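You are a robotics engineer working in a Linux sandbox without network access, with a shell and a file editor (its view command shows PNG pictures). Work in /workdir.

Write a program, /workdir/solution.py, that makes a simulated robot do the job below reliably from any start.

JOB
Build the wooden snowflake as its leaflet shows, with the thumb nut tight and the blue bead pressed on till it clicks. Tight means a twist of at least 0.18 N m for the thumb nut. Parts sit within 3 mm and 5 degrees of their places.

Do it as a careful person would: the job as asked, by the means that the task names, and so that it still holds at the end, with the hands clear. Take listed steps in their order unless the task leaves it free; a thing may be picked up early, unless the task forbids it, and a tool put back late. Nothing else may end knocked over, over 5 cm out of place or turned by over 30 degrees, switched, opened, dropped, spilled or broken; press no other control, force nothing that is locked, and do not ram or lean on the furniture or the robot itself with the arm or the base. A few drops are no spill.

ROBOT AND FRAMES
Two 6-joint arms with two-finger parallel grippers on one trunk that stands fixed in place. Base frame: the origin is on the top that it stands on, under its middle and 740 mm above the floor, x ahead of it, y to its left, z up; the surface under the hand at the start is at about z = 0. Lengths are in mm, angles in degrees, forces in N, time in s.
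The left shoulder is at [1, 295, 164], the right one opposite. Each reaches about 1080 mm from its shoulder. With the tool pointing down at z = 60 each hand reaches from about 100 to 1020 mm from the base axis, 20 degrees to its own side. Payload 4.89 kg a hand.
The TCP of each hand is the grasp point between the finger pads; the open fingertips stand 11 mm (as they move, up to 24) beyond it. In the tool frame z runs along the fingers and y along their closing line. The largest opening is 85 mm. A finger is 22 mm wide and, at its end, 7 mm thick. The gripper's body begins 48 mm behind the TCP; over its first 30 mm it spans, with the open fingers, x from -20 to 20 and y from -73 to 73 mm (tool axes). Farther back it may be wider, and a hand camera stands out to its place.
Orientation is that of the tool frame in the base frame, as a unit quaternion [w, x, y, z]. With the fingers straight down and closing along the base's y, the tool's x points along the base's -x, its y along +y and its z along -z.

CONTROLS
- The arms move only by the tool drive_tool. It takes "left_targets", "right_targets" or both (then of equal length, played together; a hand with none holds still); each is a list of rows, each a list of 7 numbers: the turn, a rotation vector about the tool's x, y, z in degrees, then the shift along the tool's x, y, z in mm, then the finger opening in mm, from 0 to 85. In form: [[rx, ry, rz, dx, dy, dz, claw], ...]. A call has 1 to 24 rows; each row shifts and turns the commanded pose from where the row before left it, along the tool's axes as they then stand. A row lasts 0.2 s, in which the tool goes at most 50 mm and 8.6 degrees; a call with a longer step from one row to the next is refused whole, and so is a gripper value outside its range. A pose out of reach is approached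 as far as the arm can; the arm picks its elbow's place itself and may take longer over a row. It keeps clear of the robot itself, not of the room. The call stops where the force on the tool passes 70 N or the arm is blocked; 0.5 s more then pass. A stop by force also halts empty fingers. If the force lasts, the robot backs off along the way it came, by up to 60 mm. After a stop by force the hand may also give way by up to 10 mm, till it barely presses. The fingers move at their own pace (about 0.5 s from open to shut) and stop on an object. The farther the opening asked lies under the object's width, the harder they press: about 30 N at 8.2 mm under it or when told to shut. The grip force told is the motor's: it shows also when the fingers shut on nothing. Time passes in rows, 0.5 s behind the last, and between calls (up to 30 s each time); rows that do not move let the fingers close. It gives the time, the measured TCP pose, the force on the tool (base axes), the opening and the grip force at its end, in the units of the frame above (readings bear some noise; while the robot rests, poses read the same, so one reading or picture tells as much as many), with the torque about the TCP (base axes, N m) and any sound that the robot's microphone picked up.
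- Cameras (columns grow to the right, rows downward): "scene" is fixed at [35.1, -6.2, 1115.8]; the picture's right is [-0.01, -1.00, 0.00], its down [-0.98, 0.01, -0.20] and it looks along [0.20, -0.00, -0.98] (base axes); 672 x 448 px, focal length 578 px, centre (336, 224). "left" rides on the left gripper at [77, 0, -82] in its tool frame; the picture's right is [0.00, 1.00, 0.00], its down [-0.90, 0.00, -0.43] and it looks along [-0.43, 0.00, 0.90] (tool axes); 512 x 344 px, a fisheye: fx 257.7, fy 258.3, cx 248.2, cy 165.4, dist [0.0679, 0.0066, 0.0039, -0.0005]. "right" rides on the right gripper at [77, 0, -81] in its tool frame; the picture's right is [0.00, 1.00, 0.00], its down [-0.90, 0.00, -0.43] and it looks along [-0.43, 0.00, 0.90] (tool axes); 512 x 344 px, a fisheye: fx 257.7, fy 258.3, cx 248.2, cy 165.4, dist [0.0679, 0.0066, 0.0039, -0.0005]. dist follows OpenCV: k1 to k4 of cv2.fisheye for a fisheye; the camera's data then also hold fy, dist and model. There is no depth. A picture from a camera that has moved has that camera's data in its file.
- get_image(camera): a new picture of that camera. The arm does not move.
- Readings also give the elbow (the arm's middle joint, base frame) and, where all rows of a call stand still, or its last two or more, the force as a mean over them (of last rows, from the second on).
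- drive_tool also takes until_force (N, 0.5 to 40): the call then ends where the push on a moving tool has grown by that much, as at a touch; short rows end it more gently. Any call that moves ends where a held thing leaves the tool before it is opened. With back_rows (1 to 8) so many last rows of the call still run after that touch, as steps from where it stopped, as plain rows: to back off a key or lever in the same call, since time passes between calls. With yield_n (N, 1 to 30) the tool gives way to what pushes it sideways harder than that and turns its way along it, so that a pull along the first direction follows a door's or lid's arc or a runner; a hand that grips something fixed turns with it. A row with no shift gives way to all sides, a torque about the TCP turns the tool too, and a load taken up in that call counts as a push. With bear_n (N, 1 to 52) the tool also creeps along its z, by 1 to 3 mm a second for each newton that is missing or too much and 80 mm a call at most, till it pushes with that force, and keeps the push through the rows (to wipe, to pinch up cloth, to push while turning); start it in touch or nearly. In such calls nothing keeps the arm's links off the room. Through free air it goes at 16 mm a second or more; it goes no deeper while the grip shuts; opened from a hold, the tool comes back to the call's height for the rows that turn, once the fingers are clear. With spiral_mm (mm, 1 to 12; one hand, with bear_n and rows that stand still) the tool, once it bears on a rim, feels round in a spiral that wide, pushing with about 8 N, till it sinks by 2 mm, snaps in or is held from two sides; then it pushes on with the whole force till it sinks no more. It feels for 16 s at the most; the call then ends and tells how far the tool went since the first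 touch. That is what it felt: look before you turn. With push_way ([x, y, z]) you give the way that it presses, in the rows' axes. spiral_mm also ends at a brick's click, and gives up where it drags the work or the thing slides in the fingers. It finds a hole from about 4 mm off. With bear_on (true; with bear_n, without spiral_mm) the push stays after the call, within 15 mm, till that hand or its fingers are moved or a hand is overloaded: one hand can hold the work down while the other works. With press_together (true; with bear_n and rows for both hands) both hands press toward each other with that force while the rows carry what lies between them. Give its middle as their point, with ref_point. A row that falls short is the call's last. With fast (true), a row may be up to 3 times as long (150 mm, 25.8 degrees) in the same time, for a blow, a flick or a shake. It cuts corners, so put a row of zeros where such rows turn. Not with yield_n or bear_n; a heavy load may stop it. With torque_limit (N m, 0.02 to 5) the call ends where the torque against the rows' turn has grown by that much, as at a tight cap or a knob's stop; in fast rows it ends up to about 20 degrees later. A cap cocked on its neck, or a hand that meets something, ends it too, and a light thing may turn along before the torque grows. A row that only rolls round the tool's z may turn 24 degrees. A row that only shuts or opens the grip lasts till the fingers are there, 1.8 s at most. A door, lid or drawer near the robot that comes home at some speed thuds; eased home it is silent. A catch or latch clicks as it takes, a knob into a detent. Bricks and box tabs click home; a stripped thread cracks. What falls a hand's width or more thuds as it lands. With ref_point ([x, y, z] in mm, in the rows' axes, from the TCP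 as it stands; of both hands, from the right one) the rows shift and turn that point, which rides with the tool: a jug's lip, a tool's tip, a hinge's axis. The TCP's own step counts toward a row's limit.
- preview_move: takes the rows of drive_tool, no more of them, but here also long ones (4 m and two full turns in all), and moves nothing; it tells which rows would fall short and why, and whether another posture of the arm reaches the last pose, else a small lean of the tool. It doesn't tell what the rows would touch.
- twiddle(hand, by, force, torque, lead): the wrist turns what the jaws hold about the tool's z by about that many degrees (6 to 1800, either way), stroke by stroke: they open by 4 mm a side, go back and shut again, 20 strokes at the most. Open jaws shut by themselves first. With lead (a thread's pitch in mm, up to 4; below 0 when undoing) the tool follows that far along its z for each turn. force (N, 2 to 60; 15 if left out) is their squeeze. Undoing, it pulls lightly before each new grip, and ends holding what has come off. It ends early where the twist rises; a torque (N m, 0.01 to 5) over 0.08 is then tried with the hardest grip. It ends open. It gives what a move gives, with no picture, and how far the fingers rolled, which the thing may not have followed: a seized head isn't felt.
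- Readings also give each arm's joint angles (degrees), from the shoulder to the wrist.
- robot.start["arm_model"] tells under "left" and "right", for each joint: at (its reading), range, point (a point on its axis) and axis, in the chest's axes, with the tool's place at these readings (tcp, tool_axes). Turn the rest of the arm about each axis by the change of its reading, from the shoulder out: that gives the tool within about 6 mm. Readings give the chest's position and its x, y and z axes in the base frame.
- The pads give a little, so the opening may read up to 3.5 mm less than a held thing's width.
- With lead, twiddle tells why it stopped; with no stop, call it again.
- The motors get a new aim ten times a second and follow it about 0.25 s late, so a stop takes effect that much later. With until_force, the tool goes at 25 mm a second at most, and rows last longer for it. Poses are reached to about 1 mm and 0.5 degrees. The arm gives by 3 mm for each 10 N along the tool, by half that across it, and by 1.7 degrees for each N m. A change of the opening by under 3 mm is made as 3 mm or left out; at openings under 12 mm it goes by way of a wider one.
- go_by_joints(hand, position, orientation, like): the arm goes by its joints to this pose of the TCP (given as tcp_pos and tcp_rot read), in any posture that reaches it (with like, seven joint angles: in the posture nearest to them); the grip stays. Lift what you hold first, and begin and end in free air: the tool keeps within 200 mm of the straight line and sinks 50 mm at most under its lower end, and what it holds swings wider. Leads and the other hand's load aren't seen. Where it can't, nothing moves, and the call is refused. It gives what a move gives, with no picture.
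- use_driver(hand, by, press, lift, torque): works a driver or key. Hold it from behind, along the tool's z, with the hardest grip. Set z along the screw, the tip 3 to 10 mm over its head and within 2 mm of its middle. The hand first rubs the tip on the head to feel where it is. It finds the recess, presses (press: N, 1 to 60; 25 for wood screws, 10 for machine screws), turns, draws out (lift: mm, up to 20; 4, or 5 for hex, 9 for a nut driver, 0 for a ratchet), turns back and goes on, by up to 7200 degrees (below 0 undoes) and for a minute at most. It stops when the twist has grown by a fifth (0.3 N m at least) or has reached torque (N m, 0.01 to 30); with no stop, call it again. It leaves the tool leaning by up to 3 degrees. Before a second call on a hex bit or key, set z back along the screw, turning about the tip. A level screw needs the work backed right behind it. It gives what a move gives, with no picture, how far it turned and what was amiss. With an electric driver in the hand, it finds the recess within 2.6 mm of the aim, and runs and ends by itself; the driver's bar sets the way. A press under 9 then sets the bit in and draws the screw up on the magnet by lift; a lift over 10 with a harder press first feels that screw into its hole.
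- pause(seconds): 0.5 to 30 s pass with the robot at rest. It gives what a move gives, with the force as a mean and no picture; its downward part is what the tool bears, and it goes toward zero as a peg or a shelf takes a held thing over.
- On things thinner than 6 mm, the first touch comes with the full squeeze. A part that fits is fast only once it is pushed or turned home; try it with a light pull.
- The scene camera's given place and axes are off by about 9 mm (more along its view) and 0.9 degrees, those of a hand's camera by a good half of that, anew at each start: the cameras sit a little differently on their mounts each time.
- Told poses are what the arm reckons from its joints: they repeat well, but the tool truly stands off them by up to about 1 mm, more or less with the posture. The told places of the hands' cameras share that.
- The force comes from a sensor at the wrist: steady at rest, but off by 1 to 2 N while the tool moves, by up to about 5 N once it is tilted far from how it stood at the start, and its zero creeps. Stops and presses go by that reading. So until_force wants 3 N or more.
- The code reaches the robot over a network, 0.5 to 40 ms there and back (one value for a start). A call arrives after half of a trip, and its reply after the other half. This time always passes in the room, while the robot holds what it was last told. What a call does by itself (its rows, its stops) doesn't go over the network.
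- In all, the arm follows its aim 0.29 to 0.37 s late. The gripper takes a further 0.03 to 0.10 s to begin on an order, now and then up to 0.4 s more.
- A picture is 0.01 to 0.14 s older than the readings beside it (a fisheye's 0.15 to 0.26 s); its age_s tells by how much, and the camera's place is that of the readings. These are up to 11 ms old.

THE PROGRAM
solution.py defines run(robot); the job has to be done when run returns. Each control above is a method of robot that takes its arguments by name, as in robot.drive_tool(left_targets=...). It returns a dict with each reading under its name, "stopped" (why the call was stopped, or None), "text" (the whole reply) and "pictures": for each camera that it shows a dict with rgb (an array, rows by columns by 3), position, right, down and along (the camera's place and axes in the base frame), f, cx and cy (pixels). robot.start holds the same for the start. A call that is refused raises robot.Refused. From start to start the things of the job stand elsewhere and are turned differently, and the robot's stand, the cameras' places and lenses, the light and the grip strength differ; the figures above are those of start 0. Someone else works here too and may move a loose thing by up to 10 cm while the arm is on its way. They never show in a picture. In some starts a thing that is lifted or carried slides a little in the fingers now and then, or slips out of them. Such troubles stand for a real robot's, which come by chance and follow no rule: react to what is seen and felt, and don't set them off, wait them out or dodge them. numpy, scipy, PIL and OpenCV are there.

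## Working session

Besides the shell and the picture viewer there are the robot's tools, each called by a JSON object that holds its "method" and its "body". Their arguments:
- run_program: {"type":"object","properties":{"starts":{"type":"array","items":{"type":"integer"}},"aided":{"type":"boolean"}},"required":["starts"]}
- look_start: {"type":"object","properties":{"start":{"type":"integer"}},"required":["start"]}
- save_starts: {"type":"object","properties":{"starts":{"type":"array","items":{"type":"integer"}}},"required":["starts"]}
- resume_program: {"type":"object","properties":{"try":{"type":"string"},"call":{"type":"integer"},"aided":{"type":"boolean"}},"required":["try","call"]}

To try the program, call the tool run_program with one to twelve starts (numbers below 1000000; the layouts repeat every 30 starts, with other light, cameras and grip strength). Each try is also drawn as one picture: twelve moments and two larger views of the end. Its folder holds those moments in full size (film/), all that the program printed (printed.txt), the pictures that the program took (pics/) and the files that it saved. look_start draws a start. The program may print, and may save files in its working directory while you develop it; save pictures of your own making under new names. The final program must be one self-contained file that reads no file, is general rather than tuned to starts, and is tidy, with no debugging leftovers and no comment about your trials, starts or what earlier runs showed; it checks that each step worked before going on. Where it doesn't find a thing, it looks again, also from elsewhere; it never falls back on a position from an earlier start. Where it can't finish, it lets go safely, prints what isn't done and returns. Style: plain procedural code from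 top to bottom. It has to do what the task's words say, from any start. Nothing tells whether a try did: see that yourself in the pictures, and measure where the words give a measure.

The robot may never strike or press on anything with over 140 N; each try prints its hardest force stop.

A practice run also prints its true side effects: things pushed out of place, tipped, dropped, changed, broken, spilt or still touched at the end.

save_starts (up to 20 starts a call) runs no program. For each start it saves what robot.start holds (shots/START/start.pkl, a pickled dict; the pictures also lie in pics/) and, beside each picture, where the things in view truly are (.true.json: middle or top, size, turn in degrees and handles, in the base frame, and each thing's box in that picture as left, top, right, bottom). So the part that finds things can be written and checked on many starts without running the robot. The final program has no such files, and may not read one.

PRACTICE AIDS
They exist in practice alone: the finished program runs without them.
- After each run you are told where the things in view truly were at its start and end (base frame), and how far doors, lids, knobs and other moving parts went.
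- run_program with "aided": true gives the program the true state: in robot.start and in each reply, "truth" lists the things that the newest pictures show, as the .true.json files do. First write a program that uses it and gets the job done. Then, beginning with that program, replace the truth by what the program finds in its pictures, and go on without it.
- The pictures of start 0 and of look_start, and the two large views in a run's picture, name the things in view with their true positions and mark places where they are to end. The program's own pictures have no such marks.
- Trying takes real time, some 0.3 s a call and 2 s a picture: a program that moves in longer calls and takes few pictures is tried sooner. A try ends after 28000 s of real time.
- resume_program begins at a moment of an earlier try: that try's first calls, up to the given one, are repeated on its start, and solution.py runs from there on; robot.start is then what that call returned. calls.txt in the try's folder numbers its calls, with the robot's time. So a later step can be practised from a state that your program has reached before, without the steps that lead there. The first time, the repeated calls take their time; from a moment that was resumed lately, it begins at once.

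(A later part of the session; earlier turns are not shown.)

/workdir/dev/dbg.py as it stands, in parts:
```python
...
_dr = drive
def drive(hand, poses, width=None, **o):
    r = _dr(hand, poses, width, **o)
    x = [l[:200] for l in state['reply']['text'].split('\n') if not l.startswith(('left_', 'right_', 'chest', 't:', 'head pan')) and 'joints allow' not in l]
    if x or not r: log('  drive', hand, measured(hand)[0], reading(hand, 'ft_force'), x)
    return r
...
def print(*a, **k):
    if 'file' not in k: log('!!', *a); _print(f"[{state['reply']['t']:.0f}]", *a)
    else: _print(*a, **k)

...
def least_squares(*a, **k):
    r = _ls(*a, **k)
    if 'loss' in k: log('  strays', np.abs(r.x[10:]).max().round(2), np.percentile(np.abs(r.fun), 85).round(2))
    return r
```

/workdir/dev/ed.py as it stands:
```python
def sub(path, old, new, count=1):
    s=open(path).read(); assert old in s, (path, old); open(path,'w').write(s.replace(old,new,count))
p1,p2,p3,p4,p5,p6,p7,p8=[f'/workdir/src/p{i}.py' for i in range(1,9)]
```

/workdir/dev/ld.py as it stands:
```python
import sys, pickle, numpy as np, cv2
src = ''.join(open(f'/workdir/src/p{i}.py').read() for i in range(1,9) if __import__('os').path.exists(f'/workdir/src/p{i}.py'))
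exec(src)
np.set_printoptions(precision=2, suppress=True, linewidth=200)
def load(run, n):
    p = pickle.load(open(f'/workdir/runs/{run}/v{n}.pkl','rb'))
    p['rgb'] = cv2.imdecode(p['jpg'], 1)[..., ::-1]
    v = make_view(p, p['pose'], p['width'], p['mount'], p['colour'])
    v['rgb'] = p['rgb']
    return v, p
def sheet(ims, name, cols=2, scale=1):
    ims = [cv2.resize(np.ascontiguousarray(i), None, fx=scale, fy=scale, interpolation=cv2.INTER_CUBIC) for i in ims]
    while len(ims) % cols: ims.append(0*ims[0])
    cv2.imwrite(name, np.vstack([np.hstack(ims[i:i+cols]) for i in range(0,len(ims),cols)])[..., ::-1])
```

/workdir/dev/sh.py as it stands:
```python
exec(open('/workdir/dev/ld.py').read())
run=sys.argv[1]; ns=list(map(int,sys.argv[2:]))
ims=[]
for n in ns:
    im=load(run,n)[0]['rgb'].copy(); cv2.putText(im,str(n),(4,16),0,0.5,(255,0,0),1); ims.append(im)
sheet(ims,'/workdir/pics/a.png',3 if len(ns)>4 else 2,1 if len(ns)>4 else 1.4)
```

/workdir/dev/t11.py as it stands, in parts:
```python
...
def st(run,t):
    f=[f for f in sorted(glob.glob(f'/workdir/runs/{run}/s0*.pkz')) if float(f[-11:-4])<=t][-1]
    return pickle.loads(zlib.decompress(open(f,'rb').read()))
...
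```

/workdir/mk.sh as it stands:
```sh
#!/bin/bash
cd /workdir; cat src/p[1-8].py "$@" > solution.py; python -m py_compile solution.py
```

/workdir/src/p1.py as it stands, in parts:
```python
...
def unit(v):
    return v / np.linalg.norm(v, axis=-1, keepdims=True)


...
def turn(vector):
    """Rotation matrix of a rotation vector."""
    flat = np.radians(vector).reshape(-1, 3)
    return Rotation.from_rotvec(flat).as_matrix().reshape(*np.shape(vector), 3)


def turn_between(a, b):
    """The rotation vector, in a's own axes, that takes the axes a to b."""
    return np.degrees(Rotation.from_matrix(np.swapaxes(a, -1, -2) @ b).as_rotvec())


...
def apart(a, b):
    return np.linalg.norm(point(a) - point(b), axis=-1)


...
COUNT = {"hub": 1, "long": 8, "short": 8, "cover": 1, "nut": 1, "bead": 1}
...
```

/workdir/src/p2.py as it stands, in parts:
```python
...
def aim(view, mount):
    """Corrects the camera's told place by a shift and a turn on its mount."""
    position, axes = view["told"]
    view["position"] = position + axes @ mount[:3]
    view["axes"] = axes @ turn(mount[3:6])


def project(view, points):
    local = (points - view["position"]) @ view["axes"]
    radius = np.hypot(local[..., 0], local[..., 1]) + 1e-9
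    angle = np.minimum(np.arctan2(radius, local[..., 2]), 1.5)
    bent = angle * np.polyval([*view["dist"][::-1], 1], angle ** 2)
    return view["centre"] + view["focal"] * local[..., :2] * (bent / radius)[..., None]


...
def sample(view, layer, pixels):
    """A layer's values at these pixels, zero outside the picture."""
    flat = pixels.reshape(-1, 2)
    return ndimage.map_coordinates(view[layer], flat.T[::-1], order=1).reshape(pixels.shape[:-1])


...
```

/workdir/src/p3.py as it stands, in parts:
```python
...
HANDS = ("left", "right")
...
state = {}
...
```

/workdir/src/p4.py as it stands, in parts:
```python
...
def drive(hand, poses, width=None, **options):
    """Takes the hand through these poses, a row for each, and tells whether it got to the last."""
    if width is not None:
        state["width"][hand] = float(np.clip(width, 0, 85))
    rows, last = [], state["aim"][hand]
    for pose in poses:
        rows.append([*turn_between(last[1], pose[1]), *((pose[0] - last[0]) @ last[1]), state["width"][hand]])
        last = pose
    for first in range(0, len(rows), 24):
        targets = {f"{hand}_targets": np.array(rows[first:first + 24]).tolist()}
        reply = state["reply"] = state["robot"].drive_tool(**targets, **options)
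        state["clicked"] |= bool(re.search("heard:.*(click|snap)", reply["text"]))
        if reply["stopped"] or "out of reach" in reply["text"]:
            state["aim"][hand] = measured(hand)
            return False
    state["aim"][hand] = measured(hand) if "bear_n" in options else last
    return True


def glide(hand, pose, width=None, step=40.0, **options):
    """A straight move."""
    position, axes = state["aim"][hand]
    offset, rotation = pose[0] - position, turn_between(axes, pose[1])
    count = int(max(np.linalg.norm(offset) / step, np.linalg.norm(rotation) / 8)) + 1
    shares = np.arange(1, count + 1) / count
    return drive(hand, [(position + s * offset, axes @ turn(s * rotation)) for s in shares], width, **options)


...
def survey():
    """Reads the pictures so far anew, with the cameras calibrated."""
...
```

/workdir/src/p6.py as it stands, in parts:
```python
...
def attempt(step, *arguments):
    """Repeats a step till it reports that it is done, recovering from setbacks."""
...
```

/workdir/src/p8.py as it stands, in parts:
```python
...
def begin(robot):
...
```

View /workdir/pics/b.png

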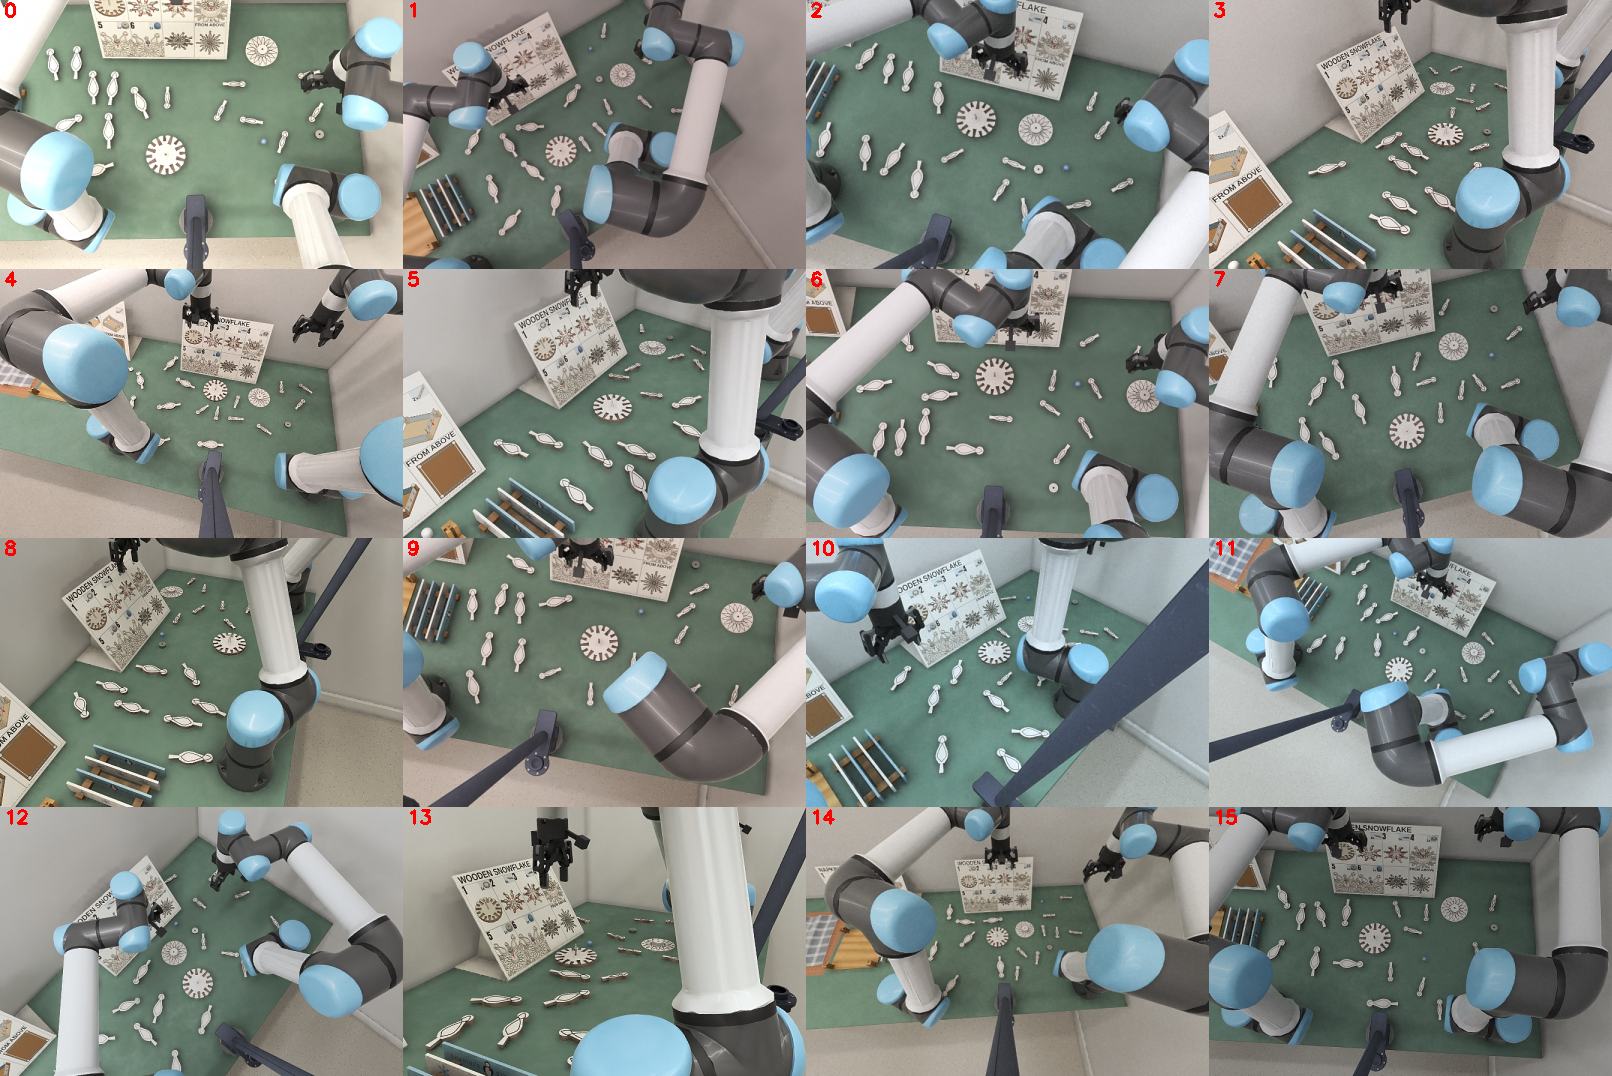

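View /workdir/pics/a.png

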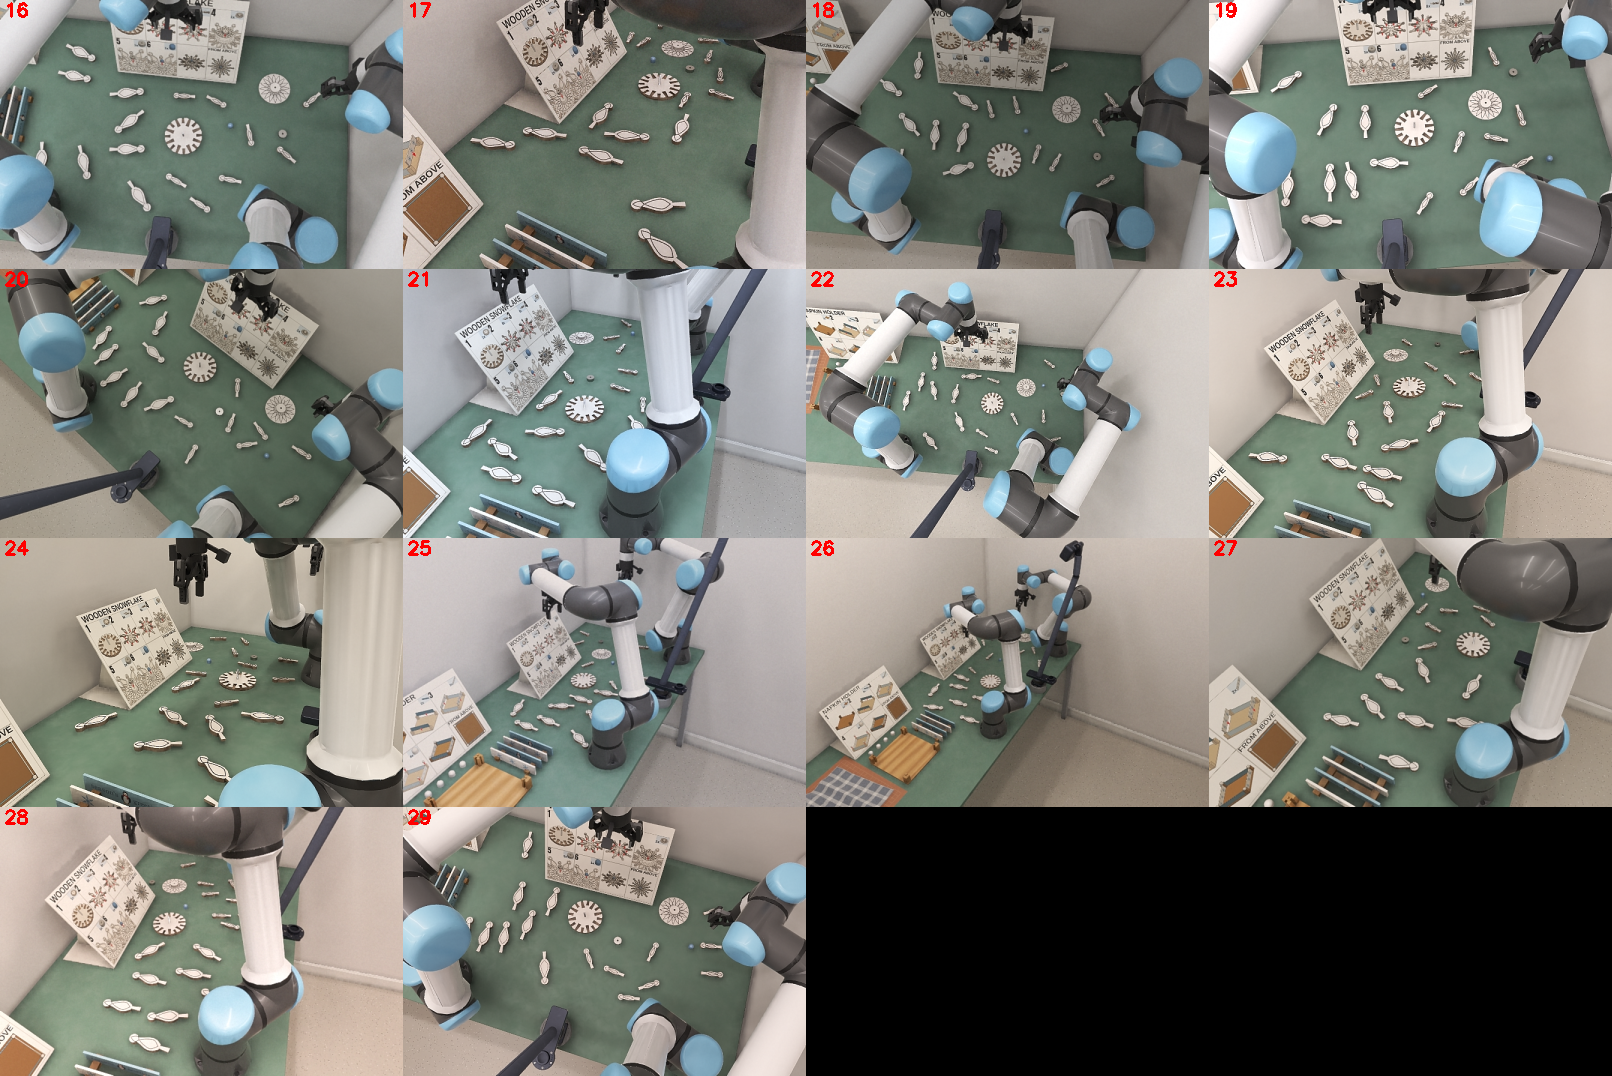

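```bash
cd /workdir && cat > dev/t14.py <<'E'
__name__='x'; exec(open('/workdir/dev/t11.py').read())
run=sys.argv[1]; s=st(run,400); print(s['room'])
f,a,b=min(s['room']['leaflets'],key=lambda l:l[1])
N=len(glob.glob(f'/workdir/runs/{run}/v*.pkl')); out=[]
for n in range(1,N):
    v,p=load(run,n); hand=min(HANDS,key=lambda h: abs(p['colour'][0]-s['colour'][h][0])); aim(v,s['mount'][hand])
    C=np.array([[f,a,0],[f,b,0],[f+130,a,270],[f+130,b,270]])
    ok=sample(v,'clear',project(v,C))>.9
    if ok.any(): print(n,hand[0],v['position'].round(),ok.astype(int),end=' | ')
E
python dev/t14.py 019_start4
```

```text
{'back': np.float64(695.0), 'right': np.float64(-535.0), 'leaflets': [(np.float64(465.0), np.float64(-1305.0), np.float64(-535.0)), (np.float64(505.0), np.float64(-145.0), np.float64(275.0)), (np.float64(465.0), np.float64(575.0), np.float64(1095.0))]}
2 r [ 428. -256.  400.] [0 1 0 0] | 20 l [383. 215. 343.] [0 1 0 0] | 65 l [ 552. -276.  167.] [0 1 0 0] | 72 r [ 429. -416.  351.] [0 1 0 0] | 81 r [ 251. -333.  173.] [0 1 0 0] | 
```

```bash
cd /workdir && sed -i 's/key=lambda l:l\[1\])/key=lambda l:abs(l[1]+l[2]+100))/' dev/t14.py && python dev/t14.py 019_start4
```

```text
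{'back': np.float64(695.0), 'right': np.float64(-535.0), 'leaflets': [(np.float64(465.0), np.float64(-1305.0), np.float64(-535.0)), (np.float64(505.0), np.float64(-145.0), np.float64(275.0)), (np.float64(465.0), np.float64(575.0), np.float64(1095.0))]}
1 l [461. 166. 368.] [1 1 0 0] | 2 r [ 428. -256.  400.] [1 1 0 0] | 4 l [344.  54. 169.] [0 1 0 0] | 5 l [380. 147. 233.] [0 1 0 0] | 7 l [463.  78. 195.] [1 0 0 0] | 8 r [475. 124. 222.] [1 1 0 0] | 9 r [394.  -8. 158.] [0 1 0 0] | 10 r [319.  58. 222.] [0 1 0 0] | 11 r [348.  36. 158.] [1 0 0 0] | 13 r [ 257. -174.  335.] [1 0 0 0] | 16 l [246. 315. 184.] [0 1 0 0] | 17 l [431. 273. 184.] [0 1 0 0] | 18 l [244. 134. 185.] [0 1 0 0] | 22 l [337. 437. 183.] [0 1 0 0] | 25 l [478. 359. 185.] [0 1 0 0] | 26 l [368. 130. 139.] [0 1 0 0] | 28 l [469. 288. 183.] [0 1 0 0] | 29 l [321. 170. 137.] [0 1 0 0] | 47 l [392. 508. 183.] [0 1 0 0] | 50 l [312. -51. 184.] [1 0 0 0] | 54 l [346. 188. 138.] [0 1 0 0] | 55 l [338. 159. 110.] [0 1 0 0] | 56 l [ 308. -189.  184.] [1 0 0 0] | 60 l [387. 106. 138.] [1 1 0 0] | 61 l [359. 115. 111.] [1 0 0 0] | 65 l [ 552. -276.  167.] [1 0 0 0] | 66 l [307.  64. 138.] [1 0 0 0] | 67 l [314.  92. 109.] [1 0 0 0] | 72 r [ 429. -416.  351.] [1 0 0 0] | 74 r [ 446. -393.  173.] [1 0 0 0] | 78 r [382.  70. 259.] [0 1 0 0] | 79 r [ 382. -203.  165.] [1 0 0 0] | 82 r [300. 127. 154.] [1 1 0 0] | 83 r [249. 124. 259.] [1 0 0 0] | 84 r [382.  70. 259.] [0 1 0 0] | 86 r [381.  69. 259.] [0 1 0 0] | 87 r [382.  71. 259.] [0 1 0 0] | 88 l [365.  63. 182.] [0 1 0 0] | 89 r [286.  57. 259.] [0 1 0 0] | 90 r [382.  70. 258.] [0 1 0 0] | 91 r [382.  70. 258.] [0 1 0 0] | 92 l [365.  63. 182.] [0 1 0 0] | 96 l [403. 107. 270.] [0 1 0 0] | 98 l [367. 195. 269.] [1 0 0 0] | 99 l [270. 181. 270.] [1 1 0 0] | 
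```

```bash
cd /workdir && python dev/sh.py 019_start4 1 2 13 65 72 8
```

```text
(no output)
```

View /workdir/pics/a.png

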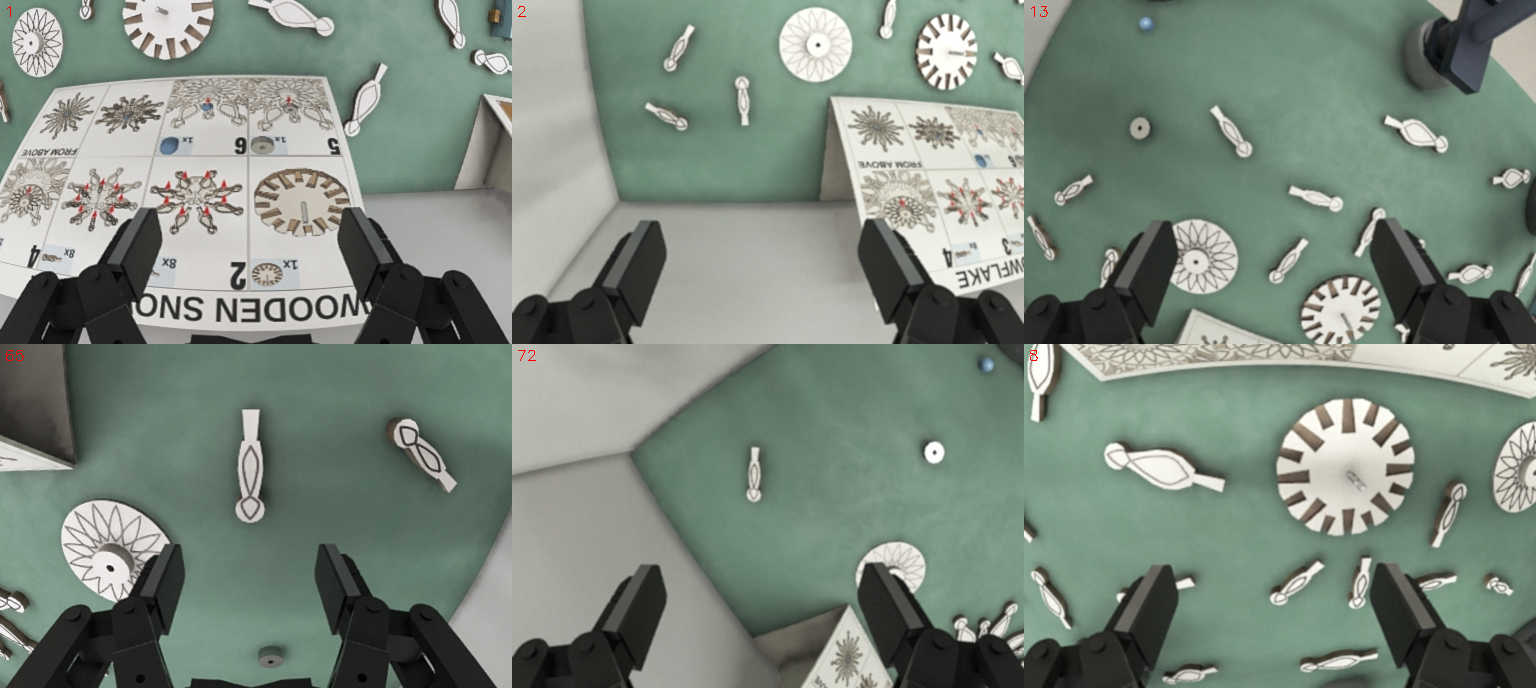

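```bash
cd /workdir && cat > dev/t15.py <<'E'
__name__='x'; exec(open('/workdir/dev/t11.py').read())
def ray(v,px):
    r=least_squares(lambda q: project(v,v['position']+v['axes']@np.array([q[0],q[1],1]))-px,[0,0]); return unit(v['axes']@np.array([*r.x,1]))
def on(v,px,ax,val):
    d=ray(v,np.array(px,float)); return v['position']+d*(val-v['position'][ax])/d[ax]
run='019_start4'; s=st(run,400)
def V(n):
    v,p=load(run,n); hand=min(HANDS,key=lambda h: abs(p['colour'][0]-s['colour'][h][0])); aim(v,s['mount'][hand]); return v
v=V(1); print(on(v,(56,87),2,0),on(v,(326,76),2,0),on(v,(190,76),2,0), 'other', on(v,(483,94),2,0), on(v,(455,189),2,0))
v2=V(2); c=on(v2,(320,97),2,0); print(c,on(v2,(309,200),2,0),on(v2,(200,202),2,0))
for p in ((347,200),(365,309)): print('side',on(v2,p,1,c[1]))
v65=V(65); print(on(v65,(76,124),2,0),on(v65,(66,2),2,0), on(v65,(1,95),1,c[1]))
v72=V(72); print(on(v72,(335,260),2,0),on(v72,(240,292),2,0), on(v72,(288,342),1,c[1]))
v8=V(8); print(on(v8,(78,36),2,0),on(v8,(500,53),2,0), on(v8,(38,1),1,on(v8,(78,36),2,0)[1]))
# top edge from views 1, 2
for z in (250,260,270,280,290,300): print(z,on(v,(250,330),2,z),on(v2,(450,294),2,z))
E
python dev/t15.py
```

```text
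[ 496.17 -146.82   -0.  ] [496.49 276.69   0.  ] [497.69  83.7    0.  ] other [497.57 581.64   0.  ] [690.1  582.84   0.  ]
[ 499.23 -140.76    0.  ] [ 690.65 -141.38   -0.  ] [ 692.99 -345.68    0.  ]
side [ 587.7  -140.76  159.  ]
side [ 651.14 -140.76  262.47]
[ 498.12 -148.23    0.  ] [ 585.99 -150.48    0.  ] [ 533.3  -140.76   56.59]
[ 503.6 -148.2    0. ] [ 691.32 -149.33    0.  ] [ 584.45 -140.76  130.08]
[498.21 276.88   0.  ] [ 498.   -142.69    0.  ] [525.09 276.88  48.27]
250 [674.52 167.59 250.  ] [673.42 -11.51 250.  ]
260 [656.38 167.49 260.  ] [657.04 -27.8  260.  ]
270 [638.23 167.38 270.  ] [640.66 -44.09 270.  ]
280 [620.09 167.28 280.  ] [624.28 -60.38 280.  ]
290 [601.94 167.18 290.  ] [607.89 -76.67 290.  ]
300 [583.8  167.07 300.  ] [591.51 -92.96 300.  ]
```

```bash
cd /workdir && cat > dev/r_survey.py <<'E'

def run(robot):
    begin(robot)
    for hand in HANDS:
        attempt(calibrate, hand)
    survey()
    attempt(search, *COUNT)
E
cat >> dev/dbg.py <<'E'
E
python - <<'E'
import sys; sys.path.insert(0,'/workdir/dev')
from ed import *
sub(p4,'''    rows, last = [], state["aim"][hand]
    for pose in poses:
        rows.append([*turn_between(last[1], pose[1]), *((pose[0] - last[0]) @ last[1]), state["width"][hand]])
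        last = pose
''','''    rows, last = [], state["aim"][hand]
    for goal in poses:
        rotation = turn_between(last[1], goal[1])
        most = 8.5 if np.abs(rotation[:2]).max() > 1e-3 else 23
        for pose in between(last, goal, 49, most):
            rows.append([*turn_between(last[1], pose[1]), *((pose[0] - last[0]) @ last[1]), state["width"][hand]])
            last = pose
''')
sub(p4,'''def drive(hand''','''def between(start, end, step, degrees):
    """Poses on the straight way from start to end, no more than this step and this turn apart."""
    offset, rotation = end[0] - start[0], turn_between(start[1], end[1])
    count = int(max(np.linalg.norm(offset) / step, np.linalg.norm(rotation) / degrees)) + 1
    return [(start[0] + s * offset, start[1] @ turn(s * rotation)) for s in np.arange(1, count + 1) / count]


def drive(hand''')
sub(p4,'''    position, axes = state["aim"][hand]
    offset, rotation = pose[0] - position, turn_between(axes, pose[1])
    count = int(max(np.linalg.norm(offset) / step, np.linalg.norm(rotation) / 8)) + 1
    shares = np.arange(1, count + 1) / count
    return drive(hand, [(position + s * offset, axes @ turn(s * rotation)) for s in shares], width, **options)
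''','''    return drive(hand, between(state["aim"][hand], pose, step, 8), width, **options)
''')
E
./mk.sh dev/dbg.py dev/r_survey.py; grep -B12 Refused runs/019_start9/printed.txt | head -30; tail -5 runs/019_start9/log.txt | cut -c1-200
```

```text
           ~~~~~^^^^^^^^^^^^^^^^^^^^
  File "solution.py", line 1735, in drive
    r = _dr2(hand, poses, width, **o)
  File "solution.py", line 1703, in drive
    r = _dr(hand, poses, width, **o)
  File "solution.py", line 606, in drive
    reply = state["reply"] = state["robot"].drive_tool(**targets, **options)
                             ~~~~~~~~~~~~~~~~~~~~~~~~~^^^^^^^^^^^^^^^^^^^^^^
           ~~~~~~~~~~~~^^
Refused: row 1 steps farther than a row can; nothing moved
[620] obs 83 left [267. 547. 344.] seen lll list bchllllnssssssss
[625] obs 84 left [249. 477. 295.] seen l list bchllllnssssssss
[637] obs 85 left [ 248. -142.  269.] seen llss list bchllllnssssssss
[640] obs 86 left [ 289. -140.  279.] seen llss list bchllllnssssssss
[660] obs 87 right [ 199. -480.  380.] seen ss list bchllllnssssssss
```

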